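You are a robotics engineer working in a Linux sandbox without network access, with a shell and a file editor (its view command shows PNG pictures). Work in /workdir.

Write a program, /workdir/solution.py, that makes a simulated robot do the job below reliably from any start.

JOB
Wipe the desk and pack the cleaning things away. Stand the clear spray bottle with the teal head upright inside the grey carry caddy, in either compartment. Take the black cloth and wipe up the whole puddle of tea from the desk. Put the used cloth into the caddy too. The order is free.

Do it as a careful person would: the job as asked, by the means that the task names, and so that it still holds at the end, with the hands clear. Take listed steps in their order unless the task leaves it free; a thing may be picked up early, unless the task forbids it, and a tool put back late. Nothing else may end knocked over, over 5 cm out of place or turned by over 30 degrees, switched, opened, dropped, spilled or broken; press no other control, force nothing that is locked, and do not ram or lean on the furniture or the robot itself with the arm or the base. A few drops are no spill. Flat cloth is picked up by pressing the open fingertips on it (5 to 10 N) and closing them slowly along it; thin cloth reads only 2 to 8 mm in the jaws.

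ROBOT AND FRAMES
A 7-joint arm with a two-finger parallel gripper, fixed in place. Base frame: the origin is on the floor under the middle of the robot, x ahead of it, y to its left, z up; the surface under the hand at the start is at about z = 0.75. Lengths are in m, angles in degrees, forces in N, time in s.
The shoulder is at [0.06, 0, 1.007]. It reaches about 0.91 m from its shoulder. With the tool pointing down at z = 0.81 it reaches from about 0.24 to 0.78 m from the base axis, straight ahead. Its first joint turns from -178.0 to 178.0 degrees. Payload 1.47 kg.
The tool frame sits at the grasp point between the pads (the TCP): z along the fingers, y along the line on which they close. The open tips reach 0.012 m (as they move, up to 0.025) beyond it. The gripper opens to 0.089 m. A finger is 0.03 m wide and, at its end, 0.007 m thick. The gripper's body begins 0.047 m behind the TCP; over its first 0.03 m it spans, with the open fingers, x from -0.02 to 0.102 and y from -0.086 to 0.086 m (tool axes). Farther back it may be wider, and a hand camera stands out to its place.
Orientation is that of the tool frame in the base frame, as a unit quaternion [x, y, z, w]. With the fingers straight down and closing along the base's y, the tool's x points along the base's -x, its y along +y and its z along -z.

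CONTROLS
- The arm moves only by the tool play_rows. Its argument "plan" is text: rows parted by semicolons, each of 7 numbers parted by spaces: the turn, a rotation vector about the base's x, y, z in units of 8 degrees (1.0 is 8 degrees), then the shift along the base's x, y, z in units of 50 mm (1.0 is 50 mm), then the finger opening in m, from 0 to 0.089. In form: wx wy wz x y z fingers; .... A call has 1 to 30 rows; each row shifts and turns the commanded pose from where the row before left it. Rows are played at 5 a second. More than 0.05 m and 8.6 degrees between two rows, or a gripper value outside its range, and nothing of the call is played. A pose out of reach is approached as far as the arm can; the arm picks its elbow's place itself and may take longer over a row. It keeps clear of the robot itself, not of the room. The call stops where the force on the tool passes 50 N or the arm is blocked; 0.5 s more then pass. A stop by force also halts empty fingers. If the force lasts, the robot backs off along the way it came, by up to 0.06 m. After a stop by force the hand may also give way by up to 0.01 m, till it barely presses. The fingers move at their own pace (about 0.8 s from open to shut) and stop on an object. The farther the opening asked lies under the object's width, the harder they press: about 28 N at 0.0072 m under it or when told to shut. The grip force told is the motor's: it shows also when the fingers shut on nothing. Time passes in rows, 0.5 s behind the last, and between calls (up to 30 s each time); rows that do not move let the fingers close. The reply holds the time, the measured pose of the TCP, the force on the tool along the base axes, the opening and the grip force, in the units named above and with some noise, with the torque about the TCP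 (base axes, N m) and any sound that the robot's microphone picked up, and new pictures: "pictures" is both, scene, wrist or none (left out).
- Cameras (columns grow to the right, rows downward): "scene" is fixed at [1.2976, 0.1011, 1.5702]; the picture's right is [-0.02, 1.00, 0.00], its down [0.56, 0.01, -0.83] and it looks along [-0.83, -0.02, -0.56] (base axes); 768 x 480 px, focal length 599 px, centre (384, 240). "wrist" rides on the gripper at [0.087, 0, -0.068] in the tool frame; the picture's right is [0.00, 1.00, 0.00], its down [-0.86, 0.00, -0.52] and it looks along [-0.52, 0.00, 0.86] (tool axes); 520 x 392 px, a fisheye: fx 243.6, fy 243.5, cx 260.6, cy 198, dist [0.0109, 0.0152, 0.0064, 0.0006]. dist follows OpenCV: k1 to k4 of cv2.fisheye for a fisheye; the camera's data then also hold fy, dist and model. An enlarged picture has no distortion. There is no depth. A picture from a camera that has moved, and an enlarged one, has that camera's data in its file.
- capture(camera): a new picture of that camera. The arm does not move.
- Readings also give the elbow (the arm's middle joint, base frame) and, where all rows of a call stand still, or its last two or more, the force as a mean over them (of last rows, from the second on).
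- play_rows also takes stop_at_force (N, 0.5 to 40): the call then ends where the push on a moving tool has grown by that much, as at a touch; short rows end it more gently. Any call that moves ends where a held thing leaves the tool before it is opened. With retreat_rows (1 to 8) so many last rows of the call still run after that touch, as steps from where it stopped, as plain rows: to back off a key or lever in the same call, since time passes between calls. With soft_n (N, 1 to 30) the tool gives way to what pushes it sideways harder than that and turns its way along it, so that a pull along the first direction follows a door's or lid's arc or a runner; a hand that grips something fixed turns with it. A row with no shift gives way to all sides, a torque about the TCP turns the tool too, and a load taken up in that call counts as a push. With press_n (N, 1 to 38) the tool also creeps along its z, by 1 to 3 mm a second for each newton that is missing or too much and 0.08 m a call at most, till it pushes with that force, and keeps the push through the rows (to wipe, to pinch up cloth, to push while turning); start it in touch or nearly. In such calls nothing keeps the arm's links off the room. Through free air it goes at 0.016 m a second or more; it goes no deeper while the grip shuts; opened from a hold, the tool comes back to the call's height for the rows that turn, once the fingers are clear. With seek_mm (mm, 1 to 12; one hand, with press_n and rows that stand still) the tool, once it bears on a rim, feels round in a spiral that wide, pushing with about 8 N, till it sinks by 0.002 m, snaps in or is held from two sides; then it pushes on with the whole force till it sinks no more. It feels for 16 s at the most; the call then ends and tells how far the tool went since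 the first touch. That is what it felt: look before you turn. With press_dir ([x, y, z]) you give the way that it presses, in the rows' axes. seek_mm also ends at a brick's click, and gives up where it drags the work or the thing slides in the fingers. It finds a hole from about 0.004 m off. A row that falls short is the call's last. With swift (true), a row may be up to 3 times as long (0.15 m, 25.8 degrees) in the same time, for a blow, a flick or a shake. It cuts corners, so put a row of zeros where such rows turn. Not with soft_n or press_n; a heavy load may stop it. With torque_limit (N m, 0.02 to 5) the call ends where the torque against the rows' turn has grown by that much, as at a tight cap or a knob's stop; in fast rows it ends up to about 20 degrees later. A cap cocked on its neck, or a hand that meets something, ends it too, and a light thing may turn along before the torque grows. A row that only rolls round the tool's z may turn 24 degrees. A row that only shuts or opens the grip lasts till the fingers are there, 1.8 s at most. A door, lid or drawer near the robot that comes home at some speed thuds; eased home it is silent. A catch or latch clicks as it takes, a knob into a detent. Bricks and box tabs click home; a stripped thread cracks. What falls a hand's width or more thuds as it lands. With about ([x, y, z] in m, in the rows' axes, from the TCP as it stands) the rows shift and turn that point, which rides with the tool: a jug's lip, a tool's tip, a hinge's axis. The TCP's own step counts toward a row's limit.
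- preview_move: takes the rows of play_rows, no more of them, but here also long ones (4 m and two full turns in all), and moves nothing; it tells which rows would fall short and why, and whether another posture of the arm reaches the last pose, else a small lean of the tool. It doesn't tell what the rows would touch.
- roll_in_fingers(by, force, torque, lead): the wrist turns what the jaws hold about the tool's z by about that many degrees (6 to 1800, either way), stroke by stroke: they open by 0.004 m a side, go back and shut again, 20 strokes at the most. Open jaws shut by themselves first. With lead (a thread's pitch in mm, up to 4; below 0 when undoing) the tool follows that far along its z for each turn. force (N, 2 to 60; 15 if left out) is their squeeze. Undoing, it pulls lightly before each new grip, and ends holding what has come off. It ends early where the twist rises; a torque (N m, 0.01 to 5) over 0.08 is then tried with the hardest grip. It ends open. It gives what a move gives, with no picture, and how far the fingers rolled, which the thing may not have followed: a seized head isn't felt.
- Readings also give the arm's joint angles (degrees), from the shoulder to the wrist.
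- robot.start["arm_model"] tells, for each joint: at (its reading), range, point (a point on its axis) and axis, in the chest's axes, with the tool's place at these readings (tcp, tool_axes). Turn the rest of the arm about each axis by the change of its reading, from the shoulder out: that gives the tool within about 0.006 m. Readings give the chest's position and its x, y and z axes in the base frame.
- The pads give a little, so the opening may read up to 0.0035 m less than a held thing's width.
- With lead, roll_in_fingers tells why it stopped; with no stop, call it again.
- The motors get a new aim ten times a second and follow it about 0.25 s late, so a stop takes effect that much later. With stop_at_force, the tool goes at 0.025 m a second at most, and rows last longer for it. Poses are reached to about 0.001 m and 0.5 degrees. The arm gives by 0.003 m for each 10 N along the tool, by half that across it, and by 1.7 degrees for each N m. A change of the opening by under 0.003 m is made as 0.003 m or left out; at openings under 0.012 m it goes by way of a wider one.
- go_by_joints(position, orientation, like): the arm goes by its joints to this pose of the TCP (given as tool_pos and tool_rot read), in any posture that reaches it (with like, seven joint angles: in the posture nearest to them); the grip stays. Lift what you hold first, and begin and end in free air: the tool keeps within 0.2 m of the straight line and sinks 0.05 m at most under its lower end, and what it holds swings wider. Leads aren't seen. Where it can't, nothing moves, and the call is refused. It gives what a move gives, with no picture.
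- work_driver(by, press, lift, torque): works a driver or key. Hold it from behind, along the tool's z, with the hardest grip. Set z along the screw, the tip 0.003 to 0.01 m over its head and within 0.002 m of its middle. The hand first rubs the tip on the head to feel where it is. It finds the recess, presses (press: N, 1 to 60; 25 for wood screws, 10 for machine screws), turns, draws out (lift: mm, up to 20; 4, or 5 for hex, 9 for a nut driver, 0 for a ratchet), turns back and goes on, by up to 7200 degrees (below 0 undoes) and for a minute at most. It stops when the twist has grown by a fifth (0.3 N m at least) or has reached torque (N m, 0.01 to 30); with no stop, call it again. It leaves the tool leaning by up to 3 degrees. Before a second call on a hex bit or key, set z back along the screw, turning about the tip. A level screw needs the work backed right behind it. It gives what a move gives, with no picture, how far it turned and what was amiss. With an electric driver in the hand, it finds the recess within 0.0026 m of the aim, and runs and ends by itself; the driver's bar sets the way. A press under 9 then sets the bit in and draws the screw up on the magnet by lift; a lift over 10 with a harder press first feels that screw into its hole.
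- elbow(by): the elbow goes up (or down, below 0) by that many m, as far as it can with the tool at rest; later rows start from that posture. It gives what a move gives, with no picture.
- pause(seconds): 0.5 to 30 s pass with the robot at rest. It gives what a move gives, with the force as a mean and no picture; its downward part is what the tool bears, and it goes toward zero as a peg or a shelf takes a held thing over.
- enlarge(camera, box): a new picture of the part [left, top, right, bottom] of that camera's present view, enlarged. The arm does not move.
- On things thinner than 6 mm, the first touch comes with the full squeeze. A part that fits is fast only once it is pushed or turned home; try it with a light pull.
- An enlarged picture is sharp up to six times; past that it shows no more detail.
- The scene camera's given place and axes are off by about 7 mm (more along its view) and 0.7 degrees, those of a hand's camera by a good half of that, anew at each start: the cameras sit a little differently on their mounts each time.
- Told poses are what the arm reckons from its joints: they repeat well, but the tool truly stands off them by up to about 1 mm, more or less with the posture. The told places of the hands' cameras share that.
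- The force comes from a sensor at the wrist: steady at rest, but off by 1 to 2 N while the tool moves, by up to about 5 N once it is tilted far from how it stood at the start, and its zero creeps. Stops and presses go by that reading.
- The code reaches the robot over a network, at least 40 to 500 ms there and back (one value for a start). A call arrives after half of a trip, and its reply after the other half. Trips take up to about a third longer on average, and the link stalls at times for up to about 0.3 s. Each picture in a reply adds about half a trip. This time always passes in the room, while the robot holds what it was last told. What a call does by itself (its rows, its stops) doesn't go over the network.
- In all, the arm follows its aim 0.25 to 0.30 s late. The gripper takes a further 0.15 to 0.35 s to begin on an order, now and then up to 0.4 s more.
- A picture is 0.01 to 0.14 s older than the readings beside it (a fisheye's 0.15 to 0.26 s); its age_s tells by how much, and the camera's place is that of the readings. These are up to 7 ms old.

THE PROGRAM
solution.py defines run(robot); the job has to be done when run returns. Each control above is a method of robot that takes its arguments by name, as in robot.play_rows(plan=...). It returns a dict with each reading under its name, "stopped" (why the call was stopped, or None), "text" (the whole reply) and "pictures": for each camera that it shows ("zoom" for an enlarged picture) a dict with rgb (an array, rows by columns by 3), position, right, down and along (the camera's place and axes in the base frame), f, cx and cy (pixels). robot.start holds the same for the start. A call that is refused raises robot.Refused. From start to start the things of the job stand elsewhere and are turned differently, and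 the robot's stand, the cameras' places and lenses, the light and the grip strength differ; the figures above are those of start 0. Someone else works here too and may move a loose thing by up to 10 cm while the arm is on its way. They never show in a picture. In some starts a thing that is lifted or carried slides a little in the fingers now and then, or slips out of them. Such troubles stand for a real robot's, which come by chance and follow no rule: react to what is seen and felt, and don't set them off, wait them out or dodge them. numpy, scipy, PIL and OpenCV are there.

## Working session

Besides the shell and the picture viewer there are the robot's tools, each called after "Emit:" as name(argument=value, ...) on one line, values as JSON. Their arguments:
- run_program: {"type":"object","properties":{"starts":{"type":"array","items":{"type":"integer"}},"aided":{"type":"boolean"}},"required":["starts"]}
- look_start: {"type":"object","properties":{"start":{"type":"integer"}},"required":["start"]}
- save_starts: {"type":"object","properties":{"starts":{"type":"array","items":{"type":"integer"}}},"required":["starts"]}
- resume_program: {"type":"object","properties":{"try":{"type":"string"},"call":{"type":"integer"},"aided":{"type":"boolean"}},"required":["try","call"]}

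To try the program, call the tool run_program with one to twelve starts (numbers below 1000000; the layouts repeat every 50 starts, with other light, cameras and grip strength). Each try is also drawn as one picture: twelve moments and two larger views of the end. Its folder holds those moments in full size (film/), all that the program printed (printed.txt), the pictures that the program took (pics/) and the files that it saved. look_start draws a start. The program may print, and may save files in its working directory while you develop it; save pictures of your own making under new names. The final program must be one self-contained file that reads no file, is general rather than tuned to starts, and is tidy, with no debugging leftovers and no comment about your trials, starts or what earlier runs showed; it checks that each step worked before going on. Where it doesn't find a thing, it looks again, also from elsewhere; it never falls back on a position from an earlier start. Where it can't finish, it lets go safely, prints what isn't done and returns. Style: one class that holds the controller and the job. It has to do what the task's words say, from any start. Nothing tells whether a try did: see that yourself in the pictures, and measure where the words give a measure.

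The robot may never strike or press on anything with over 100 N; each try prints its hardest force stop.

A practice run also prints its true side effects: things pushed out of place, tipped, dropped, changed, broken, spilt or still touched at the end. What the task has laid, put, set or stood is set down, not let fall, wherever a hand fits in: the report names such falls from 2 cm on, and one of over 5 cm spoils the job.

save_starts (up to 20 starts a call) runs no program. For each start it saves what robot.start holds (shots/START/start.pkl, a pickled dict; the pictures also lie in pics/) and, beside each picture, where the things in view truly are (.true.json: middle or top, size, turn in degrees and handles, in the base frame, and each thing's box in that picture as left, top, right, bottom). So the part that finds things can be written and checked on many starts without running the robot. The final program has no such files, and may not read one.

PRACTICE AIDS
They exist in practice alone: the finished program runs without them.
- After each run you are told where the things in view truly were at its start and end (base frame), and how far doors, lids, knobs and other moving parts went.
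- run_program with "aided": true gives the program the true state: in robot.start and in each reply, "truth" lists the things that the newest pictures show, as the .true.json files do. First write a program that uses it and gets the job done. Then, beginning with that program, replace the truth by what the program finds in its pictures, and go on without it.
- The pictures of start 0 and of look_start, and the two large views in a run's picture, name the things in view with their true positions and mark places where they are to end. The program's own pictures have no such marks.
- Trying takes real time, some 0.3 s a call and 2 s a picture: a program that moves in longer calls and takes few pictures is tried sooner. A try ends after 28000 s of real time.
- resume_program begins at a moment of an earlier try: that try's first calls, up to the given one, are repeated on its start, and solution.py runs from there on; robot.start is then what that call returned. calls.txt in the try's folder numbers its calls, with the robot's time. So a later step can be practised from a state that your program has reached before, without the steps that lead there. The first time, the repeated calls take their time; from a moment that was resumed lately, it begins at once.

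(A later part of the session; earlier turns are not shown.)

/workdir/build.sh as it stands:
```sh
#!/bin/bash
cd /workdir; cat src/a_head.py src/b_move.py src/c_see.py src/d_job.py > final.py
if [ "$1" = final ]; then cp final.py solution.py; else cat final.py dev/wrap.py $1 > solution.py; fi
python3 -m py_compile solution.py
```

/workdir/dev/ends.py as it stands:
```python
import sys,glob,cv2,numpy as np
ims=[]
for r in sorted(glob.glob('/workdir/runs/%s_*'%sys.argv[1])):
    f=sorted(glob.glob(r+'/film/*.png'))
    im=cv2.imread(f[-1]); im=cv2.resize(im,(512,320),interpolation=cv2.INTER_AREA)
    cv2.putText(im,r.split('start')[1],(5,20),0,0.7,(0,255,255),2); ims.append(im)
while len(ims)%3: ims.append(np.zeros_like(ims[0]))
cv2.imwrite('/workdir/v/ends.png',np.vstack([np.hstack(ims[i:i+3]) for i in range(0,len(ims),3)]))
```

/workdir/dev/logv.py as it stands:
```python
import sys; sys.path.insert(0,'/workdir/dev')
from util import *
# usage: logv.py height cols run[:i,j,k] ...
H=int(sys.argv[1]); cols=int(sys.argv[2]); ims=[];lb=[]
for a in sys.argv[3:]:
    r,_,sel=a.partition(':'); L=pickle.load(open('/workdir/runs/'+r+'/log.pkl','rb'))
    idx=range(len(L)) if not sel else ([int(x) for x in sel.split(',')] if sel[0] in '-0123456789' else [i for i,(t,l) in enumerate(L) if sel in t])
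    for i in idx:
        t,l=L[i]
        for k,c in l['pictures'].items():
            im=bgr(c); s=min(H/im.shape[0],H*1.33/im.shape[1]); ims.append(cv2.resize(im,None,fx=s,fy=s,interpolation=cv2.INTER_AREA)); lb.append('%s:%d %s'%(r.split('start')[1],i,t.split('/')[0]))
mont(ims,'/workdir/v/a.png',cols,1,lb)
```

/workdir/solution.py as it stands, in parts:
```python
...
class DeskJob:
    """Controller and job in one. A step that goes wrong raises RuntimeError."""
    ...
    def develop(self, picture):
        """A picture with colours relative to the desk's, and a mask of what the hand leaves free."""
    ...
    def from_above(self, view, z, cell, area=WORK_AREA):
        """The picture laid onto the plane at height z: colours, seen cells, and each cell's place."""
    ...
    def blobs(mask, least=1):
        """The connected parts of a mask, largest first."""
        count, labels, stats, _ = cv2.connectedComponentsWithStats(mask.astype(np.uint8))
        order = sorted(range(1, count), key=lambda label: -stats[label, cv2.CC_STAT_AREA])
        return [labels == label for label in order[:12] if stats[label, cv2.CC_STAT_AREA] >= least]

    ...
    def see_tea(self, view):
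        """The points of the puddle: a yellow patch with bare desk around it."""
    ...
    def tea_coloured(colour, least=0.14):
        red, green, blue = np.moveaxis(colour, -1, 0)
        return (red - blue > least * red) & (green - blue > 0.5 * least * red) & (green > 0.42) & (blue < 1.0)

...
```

Emit:
run_program(starts=[521,516,257,531,404,401,524,20013,157,221,72,207], aided=false)

```text
start 521: the program ran to its end; ended at 177 s after 76 calls; force stops 0; side effects: none; picture: runs/045_start521/film.png
truly, at the start (base frame, m): spray bottle middle [0.764, 0.019, 0.85], turned -71.0 degrees; cleaning caddy middle [0.363, 0.122, 0.855], turned 170.0 degrees; cloth middle [0.521, -0.436, 0.752], its own corners [[0.39, -0.24, 0.751], [0.44, -0.254, 0.751], [0.745, -0.461, 0.751], [0.731, -0.378, 0.751]], 54% lying open
truly, at the end (base frame, m): spray bottle middle [0.451, 0.167, 0.854], turned -12.0 degrees; cleaning caddy middle [0.363, 0.122, 0.855], turned 170.0 degrees; cloth middle [0.398, 0.052, 0.789], its own corners [[0.369, 0.093, 0.755], [0.371, 0.086, 0.757], [0.482, 0.085, 0.755], [0.465, 0.09, 0.755]], 11% lying open; spray nozzle middle [0.509, 0.154, 0.999], turned to 0.0 degrees (shut 0.0, open 90.0); spray head middle [0.456, 0.166, 0.888], turned -12.0 degrees; spray trigger middle [0.486, 0.159, 0.964], turned to -0.0 degrees (shut 0.0, open 19.0)
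truly, parts that move: spray nozzle turns from 0 (shut) to 90 (open) degrees: 0 at the start, 0 to 0 on the way, 0 at the end; spray trigger turns from 0 (shut) to 19 (open) degrees: -0 at the start, -0 to -0 on the way, -0 at the end
Done.

start 516: the program ran to its end; ended at 163 s after 64 calls; force stops 0; side effects: none; picture: runs/045_start516/film.png
truly, at the start (base frame, m): spray bottle middle [0.764, 0.069, 0.85], turned -71.0 degrees; cleaning caddy middle [0.432, 0.472, 0.855], turned -72.0 degrees; cloth middle [0.521, -0.386, 0.752], its own corners [[0.391, -0.19, 0.751], [0.44, -0.204, 0.751], [0.745, -0.411, 0.751], [0.731, -0.328, 0.751]], 54% lying open
truly, at the end (base frame, m): spray bottle middle [0.482, 0.491, 0.854], turned 107.0 degrees; cleaning caddy middle [0.432, 0.472, 0.855], turned -72.0 degrees; cloth middle [0.368, 0.445, 0.788], its own corners [[0.335, 0.414, 0.755], [0.367, 0.429, 0.766], [0.347, 0.457, 0.755], [0.342, 0.391, 0.755]], 10% lying open
truly, parts that move: spray nozzle turns from 0 (shut) to 90 (open) degrees: 0 at the start, 0 to 0 on the way, 0 at the end; spray trigger turns from 0 (shut) to 19 (open) degrees: -0 at the start, -0 to -0 on the way, -0 at the end
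Done.

start 257: the program ran to its end; ended at 165 s after 70 calls; force stops 0; side effects: none; picture: runs/045_start257/film.png
truly, at the start (base frame, m): spray bottle middle [0.814, 0.119, 0.85], turned -71.0 degrees; cleaning caddy middle [0.487, 0.473, 0.855], turned 117.0 degrees; cloth middle [0.571, -0.336, 0.752], its own corners [[0.441, -0.14, 0.751], [0.49, -0.154, 0.751], [0.795, -0.361, 0.751], [0.781, -0.278, 0.751]], 54% lying open
truly, at the end (base frame, m): spray bottle middle [0.534, 0.492, 0.854], turned 103.0 degrees; cleaning caddy middle [0.487, 0.473, 0.855], turned 117.0 degrees; cloth middle [0.433, 0.437, 0.788], its own corners [[0.393, 0.417, 0.758], [0.433, 0.397, 0.755], [0.404, 0.428, 0.755], [0.389, 0.463, 0.758]], 10% lying open
truly, parts that move: spray nozzle turns from 0 (shut) to 90 (open) degrees: 0 at the start, 0 to 0 on the way, 0 at the end; spray trigger turns from 0 (shut) to 19 (open) degrees: -0 at the start, -0 to -0 on the way, -0 at the end
Done.

start 531: the program ran to its end; ended at 177 s after 67 calls; force stops 0; side effects: none; picture: runs/045_start531/film.png
truly, at the start (base frame, m): spray bottle middle [0.764, 0.069, 0.85], turned -71.0 degrees; cleaning caddy middle [0.551, 0.361, 0.855], turned 177.0 degrees; cloth middle [0.521, -0.386, 0.752], its own corners [[0.391, -0.19, 0.751], [0.44, -0.204, 0.751], [0.745, -0.411, 0.751], [0.731, -0.328, 0.751]], 54% lying open; spray head middle [0.766, 0.064, 0.884], turned -71.0 degrees
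truly, at the end (base frame, m): spray bottle middle [0.55, 0.42, 0.854], turned -4.0 degrees; cleaning caddy middle [0.551, 0.361, 0.855], turned 177.0 degrees; cloth middle [0.536, 0.294, 0.79], its own corners [[0.513, 0.327, 0.755], [0.538, 0.318, 0.757], [0.57, 0.322, 0.755], [0.543, 0.344, 0.755]], 11% lying open
truly, parts that move: spray nozzle turns from 0 (shut) to 90 (open) degrees: 0 at the start, 0 to 0 on the way, 0 at the end; spray trigger turns from 0 (shut) to 19 (open) degrees: -0 at the start, -0 to -0 on the way, -0 at the end
Done.

start 404: the program ran to its end; ended at 205 s after 75 calls; force stops 0; side effects: none; picture: runs/045_start404/film.png
truly, at the start (base frame, m): spray bottle middle [0.764, 0.119, 0.85], turned -71.0 degrees; cleaning caddy middle [0.425, 0.456, 0.855], turned 148.0 degrees; cloth middle [0.521, -0.336, 0.752], its own corners [[0.391, -0.14, 0.751], [0.44, -0.154, 0.751], [0.745, -0.361, 0.751], [0.731, -0.278, 0.751]], 54% lying open; spray nozzle middle [0.783, 0.063, 0.995], turned to 0.0 degrees (shut 0.0, open 90.0)
truly, at the end (base frame, m): spray bottle middle [0.468, 0.509, 0.854], turned -24.0 degrees; cleaning caddy middle [0.425, 0.456, 0.855], turned 148.0 degrees; cloth middle [0.382, 0.408, 0.79], its own corners [[0.329, 0.465, 0.755], [0.369, 0.459, 0.76], [0.414, 0.418, 0.755], [0.442, 0.434, 0.785]], 11% lying open
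truly, parts that move: spray nozzle turns from 0 (shut) to 90 (open) degrees: 0 at the start, 0 to 0 on the way, 0 at the end; spray trigger turns from 0 (shut) to 19 (open) degrees: -0 at the start, -0 to -0 on the way, -0 at the end
Done.

start 401: the program ran to its end; ended at 198 s after 84 calls; force stops 0; side effects: none; picture: runs/045_start401/film.png
truly, at the start (base frame, m): spray bottle middle [0.814, 0.069, 0.85], turned -71.0 degrees; cleaning caddy middle [0.484, 0.316, 0.855], turned -116.0 degrees; cloth middle [0.571, -0.386, 0.752], its own corners [[0.441, -0.19, 0.751], [0.49, -0.204, 0.751], [0.795, -0.411, 0.751], [0.781, -0.328, 0.751]], 54% lying open
truly, at the end (base frame, m): spray bottle middle [0.531, 0.303, 0.854], turned 65.0 degrees; cleaning caddy middle [0.484, 0.316, 0.855], turned -116.0 degrees; cloth middle [0.417, 0.346, 0.79], its own corners [[0.361, 0.317, 0.755], [0.396, 0.357, 0.755], [0.433, 0.403, 0.755], [0.408, 0.376, 0.755]], 10% lying open; spray head middle [0.533, 0.308, 0.888], turned 65.0 degrees
truly, parts that move: spray nozzle turns from 0 (shut) to 90 (open) degrees: 0 at the start, 0 to 0 on the way, 0 at the end; spray trigger turns from 0 (shut) to 19 (open) degrees: -0 at the start, -0 to -0 on the way, -0 at the end
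Done.

start 524: the program ran to its end; ended at 184 s after 74 calls; force stops 0; side effects: none; picture: runs/045_start524/film.png
truly, at the start (base frame, m): spray bottle middle [0.814, 0.019, 0.85], turned -71.0 degrees; cleaning caddy middle [0.608, 0.403, 0.855], turned -86.0 degrees; cloth middle [0.571, -0.436, 0.752], its own corners [[0.44, -0.24, 0.751], [0.49, -0.254, 0.751], [0.795, -0.461, 0.751], [0.781, -0.378, 0.751]], 54% lying open; spray head middle [0.816, 0.014, 0.884], turned -71.0 degrees; spray nozzle middle [0.833, -0.037, 0.995], turned to 0.0 degrees (shut 0.0, open 90.0); spray trigger middle [0.826, -0.015, 0.96], turned to -0.0 degrees (shut 0.0, open 19.0)
truly, at the end (base frame, m): spray bottle middle [0.659, 0.331, 0.854], turned 93.0 degrees; cleaning caddy middle [0.608, 0.403, 0.855], turned -86.0 degrees; cloth middle [0.54, 0.388, 0.791], its own corners [[0.499, 0.366, 0.763], [0.511, 0.383, 0.762], [0.498, 0.407, 0.755], [0.498, 0.39, 0.775]], 11% lying open
truly, parts that move: spray nozzle turns from 0 (shut) to 90 (open) degrees: 0 at the start, 0 to 0 on the way, 0 at the end; spray trigger turns from 0 (shut) to 19 (open) degrees: -0 at the start, -0 to -0 on the way, -0 at the end
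Done.

start 20013: the program ran to its end; ended at 203 s after 82 calls; force stops 0; side effects: none; picture: runs/045_start20013/film.png
truly, at the start (base frame, m): spray bottle middle [0.764, 0.019, 0.85], turned -71.0 degrees; cleaning caddy middle [0.538, 0.248, 0.855], turned 1.0 degrees; cloth middle [0.521, -0.436, 0.752], its own corners [[0.39, -0.24, 0.751], [0.44, -0.254, 0.751], [0.745, -0.461, 0.751], [0.731, -0.378, 0.751]], 54% lying open
truly, at the end (base frame, m): spray bottle middle [0.546, 0.305, 0.854], turned 2.0 degrees; cleaning caddy middle [0.538, 0.248, 0.855], turned 1.0 degrees; cloth middle [0.543, 0.191, 0.786], its own corners [[0.448, 0.19, 0.755], [0.448, 0.192, 0.758], [0.575, 0.229, 0.755], [0.6, 0.239, 0.827]], 11% lying open; spray head middle [0.551, 0.305, 0.888], turned 2.0 degrees; spray nozzle middle [0.605, 0.306, 0.999], turned to 0.0 degrees (shut 0.0, open 90.0); spray trigger middle [0.583, 0.306, 0.964], turned to -0.0 degrees (shut 0.0, open 19.0)
truly, parts that move: spray nozzle turns from 0 (shut) to 90 (open) degrees: 0 at the start, 0 to 0 on the way, 0 at the end; spray trigger turns from 0 (shut) to 19 (open) degrees: -0 at the start, -0 to -0 on the way, -0 at the end
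Done.

start 157: the program ran to its end; ended at 206 s after 77 calls; force stops 0; side effects: none; picture: runs/045_start157/film.png
truly, at the start (base frame, m): spray bottle middle [0.814, 0.119, 0.85], turned -71.0 degrees; cleaning caddy middle [0.487, 0.473, 0.855], turned 117.0 degrees; cloth middle [0.571, -0.336, 0.752], its own corners [[0.441, -0.14, 0.751], [0.49, -0.154, 0.751], [0.795, -0.361, 0.751], [0.781, -0.278, 0.751]], 54% lying open
truly, at the end (base frame, m): spray bottle middle [0.533, 0.502, 0.854], turned 106.0 degrees; cleaning caddy middle [0.487, 0.473, 0.855], turned 117.0 degrees; cloth middle [0.44, 0.439, 0.784], its own corners [[0.44, 0.379, 0.755], [0.416, 0.389, 0.755], [0.421, 0.419, 0.755], [0.405, 0.39, 0.755]], 12% lying open
truly, parts that move: spray nozzle turns from 0 (shut) to 90 (open) degrees: 0 at the start, 0 to 0 on the way, 0 at the end; spray trigger turns from 0 (shut) to 19 (open) degrees: -0 at the start, -0 to -0 on the way, -0 at the end
Done.

start 221: the program ran to its end; ended at 174 s after 76 calls; force stops 0; side effects: none; picture: runs/045_start221/film.png
truly, at the start (base frame, m): spray bottle middle [0.764, 0.019, 0.85], turned -71.0 degrees; cleaning caddy middle [0.363, 0.122, 0.855], turned 170.0 degrees; cloth middle [0.521, -0.436, 0.752], its own corners [[0.39, -0.24, 0.751], [0.44, -0.254, 0.751], [0.745, -0.461, 0.751], [0.731, -0.378, 0.751]], 54% lying open
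truly, at the end (base frame, m): spray bottle middle [0.448, 0.166, 0.854], turned -10.0 degrees; cleaning caddy middle [0.363, 0.122, 0.855], turned 170.0 degrees; cloth middle [0.383, 0.05, 0.79], its own corners [[0.351, 0.085, 0.755], [0.351, 0.093, 0.756], [0.417, 0.072, 0.755], [0.408, 0.096, 0.755]], 10% lying open; spray nozzle middle [0.506, 0.156, 0.999], turned to 0.0 degrees (shut 0.0, open 90.0); spray head middle [0.453, 0.165, 0.888], turned -10.0 degrees; spray trigger middle [0.484, 0.16, 0.964], turned to -0.0 degrees (shut 0.0, open 19.0)
truly, parts that move: spray nozzle turns from 0 (shut) to 90 (open) degrees: 0 at the start, 0 to 0 on the way, 0 at the end; spray trigger turns from 0 (shut) to 19 (open) degrees: -0 at the start, -0 to -0 on the way, -0 at the end
Done.

start 72: the program ran to its end; ended at 159 s after 70 calls; force stops 0; side effects: none; picture: runs/045_start72/film.png
truly, at the start (base frame, m): spray bottle middle [0.764, 0.119, 0.85], turned -71.0 degrees; cleaning caddy middle [0.436, 0.261, 0.855], turned -141.0 degrees; cloth middle [0.521, -0.336, 0.752], its own corners [[0.391, -0.14, 0.751], [0.44, -0.154, 0.751], [0.745, -0.361, 0.751], [0.731, -0.278, 0.751]], 54% lying open
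truly, at the end (base frame, m): spray bottle middle [0.514, 0.251, 0.854], turned 41.0 degrees; cleaning caddy middle [0.436, 0.261, 0.855], turned -141.0 degrees; cloth middle [0.385, 0.307, 0.791], its own corners [[0.391, 0.323, 0.755], [0.337, 0.314, 0.755], [0.382, 0.315, 0.755], [0.379, 0.301, 0.756]], 9% lying open; spray head middle [0.517, 0.254, 0.888], turned 41.0 degrees; spray nozzle middle [0.558, 0.29, 0.999], turned to 0.0 degrees (shut 0.0, open 90.0); spray trigger middle [0.541, 0.275, 0.964], turned to -0.0 degrees (shut 0.0, open 19.0)
truly, parts that move: spray nozzle turns from 0 (shut) to 90 (open) degrees: 0 at the start, 0 to 0 on the way, 0 at the end; spray trigger turns from 0 (shut) to 19 (open) degrees: -0 at the start, -0 to -0 on the way, -0 at the end
Done.

start 207: the program ran to its end; ended at 171 s after 73 calls; force stops 0; side effects: none; picture: runs/045_start207/film.png
truly, at the start (base frame, m): spray bottle middle [0.814, 0.119, 0.85], turned -71.0 degrees; cleaning caddy middle [0.487, 0.473, 0.855], turned 117.0 degrees; cloth middle [0.571, -0.336, 0.752], its own corners [[0.441, -0.14, 0.751], [0.49, -0.154, 0.751], [0.795, -0.361, 0.751], [0.781, -0.278, 0.751]], 54% lying open
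truly, at the end (base frame, m): spray bottle middle [0.541, 0.495, 0.854], turned 104.0 degrees; cleaning caddy middle [0.487, 0.473, 0.855], turned 117.0 degrees; cloth middle [0.439, 0.427, 0.789], its own corners [[0.424, 0.353, 0.756], [0.436, 0.402, 0.759], [0.416, 0.408, 0.755], [0.407, 0.393, 0.762]], 9% lying open
truly, parts that move: spray trigger turns from 0 (shut) to 19 (open) degrees: -0 at the start, -0 to -0 on the way, -0 at the end; spray nozzle turns from 0 (shut) to 90 (open) degrees: 0 at the start, 0 to 0 on the way, 0 at the end
Done.
```

```bash
cd /workdir && python3 dev/ends.py 045 && python3 - <<'E'
import glob,re,numpy as np
for f in sorted(glob.glob('/workdir/runs/045_*/trace.txt')):
    t=open(f).read()
    q=np.array([[int(x) for x in m.split(',')] for m in re.findall(r' q \[([^\]]*)\]',t)])
    F=np.array([[float(x) for x in m.split(',')] for m in re.findall(r' F \[([^\]]*)\]',t)])
    print(f.split('/')[-2], q[0], q[1],'min',q[1:].min(0),'max',q[1:].max(0),'Fmax %.1f'%np.linalg.norm(F,axis=1).max(), 'wipes',len(re.findall('tea_left (?:None|\[)',t)), 'unw',t.count('unwind'))
E
head -5 runs/045_start521/trace.txt | cut -c1-330; cat dev/stat.py | head -40
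```

```text
045_start157 [-65 -20  45  81  16 113 -15] [  0 -40   0 117   0  71   0] min [-22 -41 -20  38 -47  31 -71] max [ 34  52  60 135  31  84  84] Fmax 10.5 wipes 1 unw 1
045_start20013 [-64 -20  44  81  15 113 -15] [  0 -40   0 117   0  71   0] min [-32 -53 -28  36 -62  27 -46] max [ 19  52  40 151  29  96  99] Fmax 7.9 wipes 2 unw 1
045_start207 [ 54 -18 -40  82 -12 112  12] [  0 -40   0 117   0  71   0] min [-23 -41 -20  40 -49  31 -73] max [ 36  52  61 135  29  90  85] Fmax 7.4 wipes 1 unw 1
045_start221 [ 63 -19 -44  81 -14 113  14] [  0 -41   0 117   0  71   0] min [ -41  -80  -38   42  -75   14 -120] max [ 23  52  45 157 102 131 102] Fmax 7.4 wipes 1 unw 1
045_start257 [-71 -22  48  80  18 114 -18] [  0 -40   0 117   0  72   0] min [-22 -42 -24  39 -48  31 -67] max [ 34  53  64 135  34  85  84] Fmax 7.4 wipes 1 unw 1
045_start401 [ 65 -20 -45  81 -16 113  16] [  0 -40   0 117   0  72   0] min [-29 -58 -23  38 -52  29 -85] max [ 37  52  32 138  61 114  85] Fmax 6.8 wipes 1 unw 1
045_start404 [ 65 -21 -45  81 -16 113  16] [  0 -40   0 117   0  72   0] min [-21 -44 -22  34 -72  28 -46] max [ 57  53  53 146  35 111 111] Fmax 7.4 wipes 1 unw 1
045_start516 [-71 -23  48  81  18 114 -18] [  0 -40   0 117   0  72   0] min [-26 -42 -26  36 -54  28 -86] max [ 41  54  44 143  31  95  99] Fmax 7.9 wipes 1 unw 1
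045_start521 [-73 -23  49  80  19 114 -19] [  0 -40   0 117   0  71   0] min [ -32  -80  -35   36  -72   15 -120] max [ 21  54  45 156 102 130 102] Fmax 7.4 wipes 1 unw 1
045_start524 [ 66 -21 -45  81 -16 113  16] [  0 -40   0 117   0  71   0] min [-32 -40 -30  40 -42  32 -83] max [ 36  56  42 132  26  93  84] Fmax 7.7 wipes 1 unw 1
045_start531 [ 68 -22 -46  81 -17 114  17] [  0 -40   0 117   0  72   0] min [-25 -41 -26  23 -65  28 -27] max [ 33  58  36 145  21 102  98] Fmax 7.0 wipes 1 unw 1
045_start72 [-58 -18  42  81  13 112 -13] [  0 -40   0 117   0  72   0] min [-139  -68  -24   20  -20   16 -130] max [ 13  36 116 148  69 106  77] Fmax 7.8 wipes 1 unw 1
5.4 survey/move  0.420 0.001 1.251 -360 -0 0 F [-0.7, -0.6, -0.5] o 0.0889 0.1 T [0.09, -0.1, 0.01] q [-73, -23, 49, 80, 19, 114, -19] elz 1.29  
7.7 survey/unwind {'position': [0.42, 0.0, 1.25], 'like': [0.0, -41.0, 0.0, 117.0, 0.0, 72.0, 0.0], 'orientation': [0.9612616959383189, 0.0, 0.27563735581699916, 0.0]} 0.420 -0.000 1.250 -0 32 0 F [-0.7, 0.1, 0.0] o 0.0889 0.0 T [-0.02, -0.09, -0.01] q [0, -40, 0, 117, 0, 71, 0] elz 1.26  
8.8 survey/move  0.420 0.000 1.249 0 32 0 F [-0.5, -0.3, -0.4] o 0.0889 0.1 T [0.03, -0.09, 0.02] q [0, -41, 0, 117, 0, 71, 0] elz 1.26  
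  pic 0 survey/look
    see_caddy [0.37, 0.13, 170.603]
import sys,re,glob,numpy as np
for pre in sys.argv[1:]:
  for r in sorted(glob.glob('/workdir/runs/%s*/trace.txt'%pre),key=lambda s:int(re.findall(r'start(\d+)',s)[0])):
    L=open(r).read().splitlines(); Q=[];E=[];o=[];out=[];np_=0;FF=[0]
    for l in L:
        m=re.search(r'^\S+ (\S*) (\{.*\})? ?(\S+) (\S+) (\S+) (\S+) (\S+) (\S+) F (\[.*?\]) o (\S+) (\S+) T .* q (\[.*\]) elz ([\d.]+)(.*)',l)
        if not m: continue
        t=m[1]; Q.append(eval(m[12])); E.append(float(m[13])); f=eval(m[9])
        if 'pinch/set_grip' in t: np_+=1
        if 'pinch/rise' in t or 'lower_cloth/feel' in t: o.append('%.1f/%.0f'%(float(m[10])*1e3,float(m[11])))
        if 'lower_cloth/feel' in t: out.append('cl z%s p%s r%s%s'%(m[5],m[7],m[8],' TOUCH' if 'stopped' in l else ''))
        if 'lower_bottle/feel' in t: out.append('bt z%s'%m[5])
        if 'wipe/feel' in t: out.append('w%s'%m[5])
        if not m[2]: FF.append(np.hypot(*f[:2]))
        if m[14].strip() and 'feel' not in t: out.append('['+t.split('/')[-2]+':'+m[14].strip()[:45]+']')
    Q=np.array(Q); print(r.split('/')[-2][9:],'q',np.abs(Q).max(0)[[0,2,3,4,6]],'elz',min(E),'pin',np_,' '.join(o),' '.join(out[:8]),'Fxy %.1f'%max(FF))<stdin>:6: SyntaxWarning: invalid escape sequence '\['
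```

View /workdir/v/ends.png

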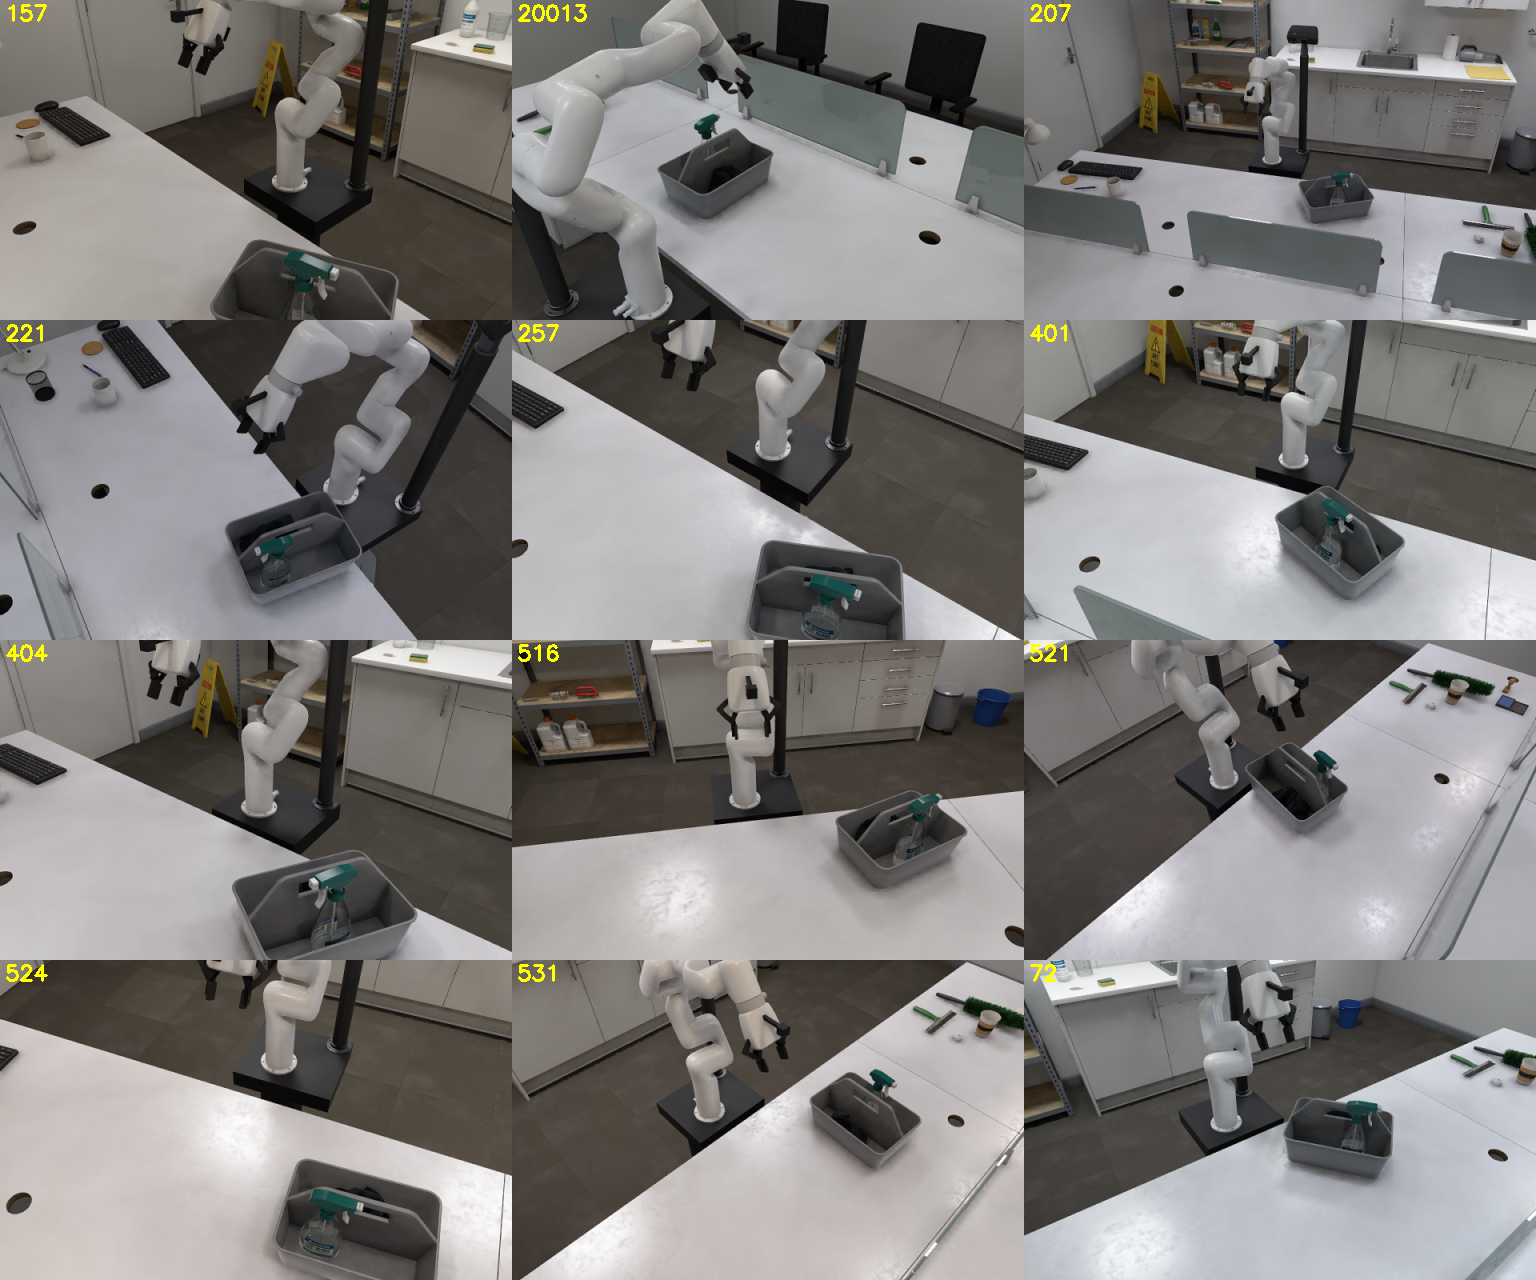

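```bash
cd /workdir && grep -n -E "tea_left|wipe/" runs/045_start20013/trace.txt | cut -c1-170; python3 dev/logv.py 392 3 045_start20013:0 045_start20013:tea_left
```

```text
19:45.7 wipe_up/wipe/travel/move  0.452 -0.127 1.039 -15 -0 -0 F [-0.1, 0.2, -0.6] o 0.0044 8.7 T [-0.04, -0.02, -0.01] q [-8, -13, -9, 118, -2, 75, -1] elz 1.30  
20:48.1 wipe_up/wipe/move  0.453 -0.127 0.900 -15 -0 -0 F [0.1, 0.1, -0.2] o 0.0044 8.4 T [-0.03, 0.01, -0.01] q [-8, -6, -10, 135, -2, 51, -2] elz 1.30  
21:53.8 wipe_up/wipe/feel {'stop_at_force': 4.0} 0.453 -0.127 0.785 -15 0 0 F [0.3, 0.2, 1.1] o 0.0044 7.9 T [-0.02, 0.02, -0.02] q [-8, 9, -9, 141, 3, 30, -5] elz 1.29 s
25:72.4 wipe_up/wipe/rise/move  0.452 -0.127 1.038 -15 0 -0 F [0.0, 0.0, -0.8] o 0.0044 8.4 T [-0.01, -0.01, -0.01] q [-6, -13, -11, 119, -3, 74, 0] elz 1.30  
26:74.8 wipe_up/tea_left/travel/move  0.391 -0.317 1.060 -18 10 -0 F [-0.1, 0.1, -0.7] o 0.0044 8.4 T [-0.02, -0.02, 0.0] q [-15, -13, -28, 116, -2, 66, -24] elz 1.30  
27:  pic 3 wipe_up/tea_left/look
28:    tea_left [0.421, -0.065, 0.75] 27
29:77.9 wipe_up/wipe/travel/move  0.421 -0.065 1.040 -15 -0 0 F [0.1, 0.0, -0.6] o 0.0044 8.9 T [-0.01, 0.01, -0.01] q [-5, -22, -4, 127, -1, 75, 6] elz 1.30  
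30:80.3 wipe_up/wipe/move  0.421 -0.066 0.900 -15 -0 -0 F [0.0, 0.2, -0.5] o 0.0044 8.3 T [-0.03, 0.0, -0.01] q [-5, -15, -5, 144, -2, 51, 6] elz 1.30  
31:86.1 wipe_up/wipe/feel {'stop_at_force': 4.0} 0.421 -0.064 0.783 -15 -0 -0 F [0.2, 0.3, 2.1] o 0.0044 8.4 T [0.0, 0.01, -0.01] q [-5, 2, -5, 150, 0, 28, 5] elz 1.30 st
33:94.1 wipe_up/wipe/rise/move  0.420 -0.065 1.038 -15 0 -0 F [0.1, 0.0, -0.7] o 0.0044 8.5 T [0.0, 0.01, 0.0] q [-5, -22, -4, 127, -2, 75, 6] elz 1.30  
34:97.0 wipe_up/tea_left/travel/move  0.391 -0.318 1.059 -18 10 0 F [0.0, 0.3, -0.7] o 0.0044 8.4 T [-0.04, 0.0, -0.01] q [-15, -13, -28, 116, -2, 66, -24] elz 1.30  
35:  pic 4 wipe_up/tea_left/look
36:    tea_left None
```

View /workdir/v/a.png

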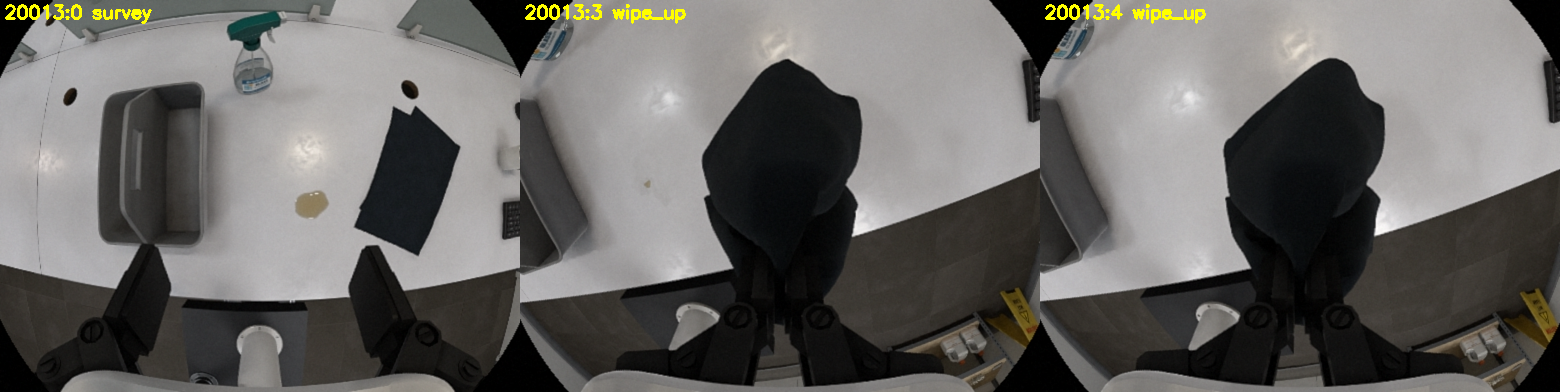

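```bash
cd /workdir && ./build.sh final && cp solution.py v/final_now.py && cat > dev/teafar.py <<'E'
import sys,glob,pickle,re,numpy as np,cv2
sys.path.insert(0,'/workdir/v')
from scipy import spatial,ndimage
import final_now as S
class R:
    Refused=RuntimeError
    def __init__(s,st): s.start=st
tiles=[]
n=0
for f in sorted(glob.glob('/workdir/runs/*/log.pkl')):
    name=f.split('/')[-2]
    try: L=pickle.load(open(f,'rb'))
    except Exception: continue
    tags=[t for t,_ in L]
    if not any('tea_left' in t for t in tags) or 'survey' not in tags[0]: continue
    def view(i):
        r=L[i][1]; j=S.DeskJob(R(r)); j.heading=0.0
        return j,j.develop(r['pictures']['wrist'])
    try:
        j,v=view(0); tea=j.see_tea(v)
    except Exception as e: print(name,'err',e); continue
    if tea is None: continue
    mid=tea.mean(0); tree=spatial.cKDTree(tea); n+=1
    idx=[i for i,t in enumerate(tags) if 'tea_left' in t]
    for i in idx:
        j,v=view(i)
        area=((mid[0]-.17,mid[0]+.17),(mid[1]-.17,mid[1]+.17))
        c,seen,pl=j.from_above(v,0.75,0.002,area)
        d=tree.query(pl)[0]
        m=ndimage.binary_opening(j.tea_coloured(c,least=0.09)&seen&(d<0.12))
        bl=j.blobs(m,3)
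        if bl:
            print(name,i,'last' if i==idx[-1] else '',[(int(b.sum()),round(float(d[b].min()),3),np.round(np.median(c[b],0),2).tolist()) for b in bl][:4])
            im=np.clip(c*190,0,255).astype(np.uint8)[::-1,::-1,::-1].copy()
            im=cv2.resize(im,None,fx=1.5,fy=1.5)
            cs,_=cv2.findContours(cv2.resize((d<0.002)[::-1,::-1].astype(np.uint8),None,fx=1.5,fy=1.5),0,1); cv2.drawContours(im,cs,-1,(255,0,0),1)
            cv2.putText(im,name.replace('_start',' ')+' %d'%i,(2,14),0,0.5,(0,0,255),1); tiles.append(im[:254,:254])
print(n,'runs',len(tiles))
while len(tiles)%6: tiles.append(np.zeros_like(tiles[0]))
tiles=tiles[:30]
cv2.imwrite('/workdir/v/a.png',np.vstack([np.hstack(tiles[i:i+6]) for i in range(0,len(tiles),6)]))
E
python3 dev/teafar.py
```

```text
008_start8 err 'joint angles'
009_start0 err 'joint angles'
009_start1 err 'joint angles'
009_start10 err 'joint angles'
009_start12 err 'joint angles'
009_start4 err 'joint angles'
009_start5 err 'joint angles'
009_start6 err 'joint angles'
009_start7 err 'joint angles'
009_start9 err 'joint angles'
010_start13 err 'joint angles'
010_start14 err 'joint angles'
010_start15 err 'joint angles'
010_start16 err 'joint angles'
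010_start17 err 'joint angles'
010_start18 err 'joint angles'
010_start50 err 'joint angles'
010_start52 err 'joint angles'
010_start53 err 'joint angles'
010_start59 err 'joint angles'
010_start61 err 'joint angles'
010_start62 err 'joint angles'
011_start102 err 'joint angles'
011_start103 err 'joint angles'
011_start105 err 'joint angles'
011_start106 err 'joint angles'
011_start109 err 'joint angles'
011_start111 err 'joint angles'
011_start112 err 'joint angles'
011_start114 err 'joint angles'
011_start115 err 'joint angles'
011_start116 err 'joint angles'
011_start117 err 'joint angles'
011_start119 err 'joint angles'
012_start1000 err 'joint angles'
012_start100001 err 'joint angles'
012_start10010 err 'joint angles'
012_start20013 err 'joint angles'
012_start2004 err 'joint angles'
012_start250008 err 'joint angles'
012_start500012 err 'joint angles'
012_start50018 err 'joint angles'
012_start5007 err 'joint angles'
012_start750017 err 'joint angles'
012_start999956 err 'joint angles'
012_start999964 err 'joint angles'
013_start151 err 'joint angles'
013_start153 err 'joint angles'
013_start157 err 'joint angles'
013_start163 err 'joint angles'
014_start151 err 'joint angles'
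014_start153 err 'joint angles'
014_start157 err 'joint angles'
014_start163 err 'joint angles'
015_start20 err 'joint angles'
015_start21 err 'joint angles'
015_start22 err 'joint angles'
015_start23 err 'joint angles'
015_start24 err 'joint angles'
015_start25 err 'joint angles'
015_start26 err 'joint angles'
015_start27 err 'joint angles'
015_start28 err 'joint angles'
015_start29 err 'joint angles'
015_start30 err 'joint angles'
015_start31 err 'joint angles'
016_start122 err 'joint angles'
016_start123 err 'joint angles'
016_start173 err 'joint angles'
016_start23 err 'joint angles'
016_start72 err 'joint angles'
016_start73 err 'joint angles'
026_start200 err 'joint angles'
026_start203 err 'joint angles'
026_start206 err 'joint angles'
026_start209 err 'joint angles'
026_start212 err 'joint angles'
026_start215 err 'joint angles'
026_start218 err 'joint angles'
026_start221 err 'joint angles'
026_start224 err 'joint angles'
026_start227 err 'joint angles'
027_start201 err 'joint angles'
027_start204 err 'joint angles'
027_start207 err 'joint angles'
027_start210 err 'joint angles'
027_start213 err 'joint angles'
027_start216 err 'joint angles'
028_start251 err 'joint angles'
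028_start254 err 'joint angles'
028_start257 err 'joint angles'
028_start260 err 'joint angles'
028_start263 err 'joint angles'
028_start266 err 'joint angles'
029_start300 err 'joint angles'
029_start302 err 'joint angles'
029_start305 err 'joint angles'
029_start308 err 'joint angles'
029_start311 err 'joint angles'
029_start314 err 'joint angles'
029_start317 err 'joint angles'
029_start319 err 'joint angles'
029_start322 err 'joint angles'
029_start325 err 'joint angles'
029_start328 err 'joint angles'
029_start331 err 'joint angles'
041_start401 err 'joint angles'
041_start403 err 'joint angles'
041_start404 err 'joint angles'
041_start406 err 'joint angles'
041_start407 err 'joint angles'
041_start409 err 'joint angles'
041_start410 err 'joint angles'
041_start412 err 'joint angles'
041_start413 err 'joint angles'
041_start415 err 'joint angles'
041_start416 err 'joint angles'
041_start418 err 'joint angles'
044_start501 err 'joint angles'
044_start503 err 'joint angles'
044_start506 err 'joint angles'
044_start510 err 'joint angles'
044_start513 err 'joint angles'
044_start516 err 'joint angles'
044_start519 err 'joint angles'
044_start521 err 'joint angles'
044_start524 err 'joint angles'
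044_start527 err 'joint angles'
044_start529 err 'joint angles'
044_start531 err 'joint angles'
045_start157 err 'joint angles'
045_start20013 err 'joint angles'
045_start207 err 'joint angles'
045_start221 err 'joint angles'
045_start257 err 'joint angles'
045_start401 err 'joint angles'
045_start404 err 'joint angles'
045_start516 err 'joint angles'
045_start521 err 'joint angles'
045_start524 err 'joint angles'
045_start531 err 'joint angles'
045_start72 err 'joint angles'
0 runs 0Traceback (most recent call last):
  File "/workdir/dev/teafar.py", line 41, in <module>
    cv2.imwrite('/workdir/v/a.png',np.vstack([np.hstack(tiles[i:i+6]) for i in range(0,len(tiles),6)]))
                                   ~~~~~~~~~^^^^^^^^^^^^^^^^^^^^^^^^^^^^^^^^^^^^^^^^^^^^^^^^^^^^^^^^^^
    return _nx.concatenate(arrs, 0, dtype=dtype, casting=casting)
           ~~~~~~~~~~~~~~~^^^^^^^^^^^^^^^^^^^^^^^^^^^^^^^^^^^^^^^
ValueError: need at least one array to concatenate
```

```bash
cd /workdir && python3 - <<'E'
import pickle
L=pickle.load(open('runs/045_start72/log.pkl','rb')); print(L[0][0],L[0][1].keys(), L[-1][0], L[-1][1]['pictures'].keys())
E
sed -i "s/r=L\[i\]\[1\]; j=S/r=dict(L[i][1]); r.setdefault('joint angles',[0]*7); j=S/" dev/teafar.py; python3 dev/teafar.py 2>&1 | tail -50 | cut -c1-220
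```

```text
survey/look dict_keys(['stopped', 'text', 'taken', 'pictures', 'caddy', 'tool_pos', 'tool_rot', 'opening', 't'])  dict_keys(['scene'])
008_start8 4 last [(18, 0.114, [0.47999998927116394, 0.44999998807907104, 0.4300000071525574])]
015_start22 13  [(8, 0.093, [0.46000000834465027, 0.4399999976158142, 0.41999998688697815])]
045_start20013 3  [(27, 0.023, [0.8500000238418579, 0.8199999928474426, 0.7300000190734863])]
142 runs 3
```

View /workdir/v/a.png

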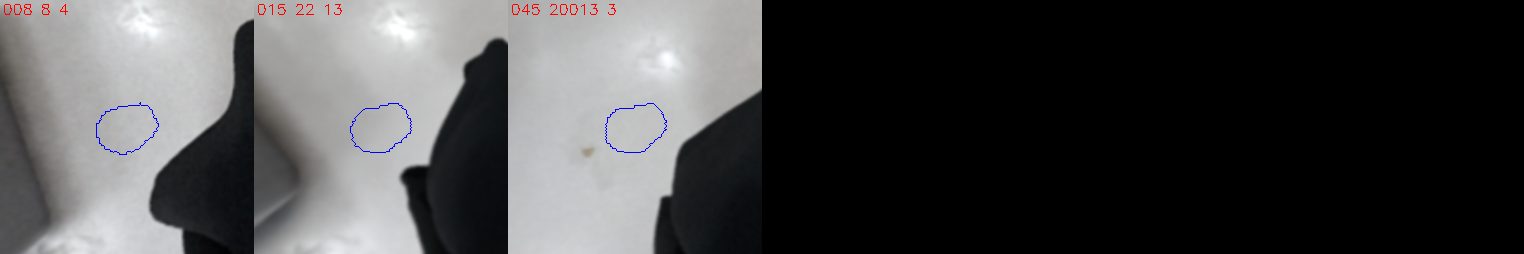

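```bash
cd /workdir && cat > dev/film.py <<'E'
import sys,glob,pickle,re,numpy as np,cv2
sys.path.insert(0,'/workdir/v')
from scipy import spatial,ndimage
import final_now as S
class R:
    Refused=RuntimeError
    def __init__(s,st): s.start=st
tiles=[]
for f in sorted(sum([glob.glob('/workdir/runs/%s*/log.pkl'%a) for a in sys.argv[1:]],[])):
    name=f.split('/')[-2]
    L=pickle.load(open(f,'rb')); tags=[t for t,_ in L]
    def view(i):
        r=dict(L[i][1]); r.setdefault('joint angles',[0]*7); j=S.DeskJob(R(r)); j.heading=0.0
        return j,j.develop(r['pictures']['wrist'])
    j,v=view(0); tea=j.see_tea(v); mid=tea.mean(0); tree=spatial.cKDTree(tea)
    for i in [i for i,t in enumerate(tags) if 'tea_left' in t]:
        j,v=view(i)
        area=((mid[0]-.12,mid[0]+.12),(mid[1]-.12,mid[1]+.12))
        c,seen,pl=j.from_above(v,0.75,0.001,area); d=tree.query(pl)[0]
        c=cv2.GaussianBlur(c,(0,0),2)
        ok=(c.min(2)>0.5).astype(np.float32)
        bg=cv2.GaussianBlur(c*ok[...,None],(0,0),25)/(cv2.GaussianBlur(ok,(0,0),25)[...,None]+1e-6)
        im=np.clip(150+900*(c/(bg+1e-3)-1),0,255).astype(np.uint8)[::-1,::-1,::-1].copy()
        cs,_=cv2.findContours((d<0.003)[::-1,::-1].astype(np.uint8),0,1); cv2.drawContours(im,cs,-1,(255,0,0),1)
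        cv2.putText(im,name.replace('_start',' ')+' %d'%i,(2,14),0,0.5,(0,0,255),1); tiles.append(im[:240,:240])
while len(tiles)%6: tiles.append(np.zeros_like(tiles[0]))
cv2.imwrite('/workdir/v/a.png',np.vstack([np.hstack(tiles[i:i+6]) for i in range(0,len(tiles),6)]))
E
python3 dev/film.py 045 044
```

```text
(no output)
```

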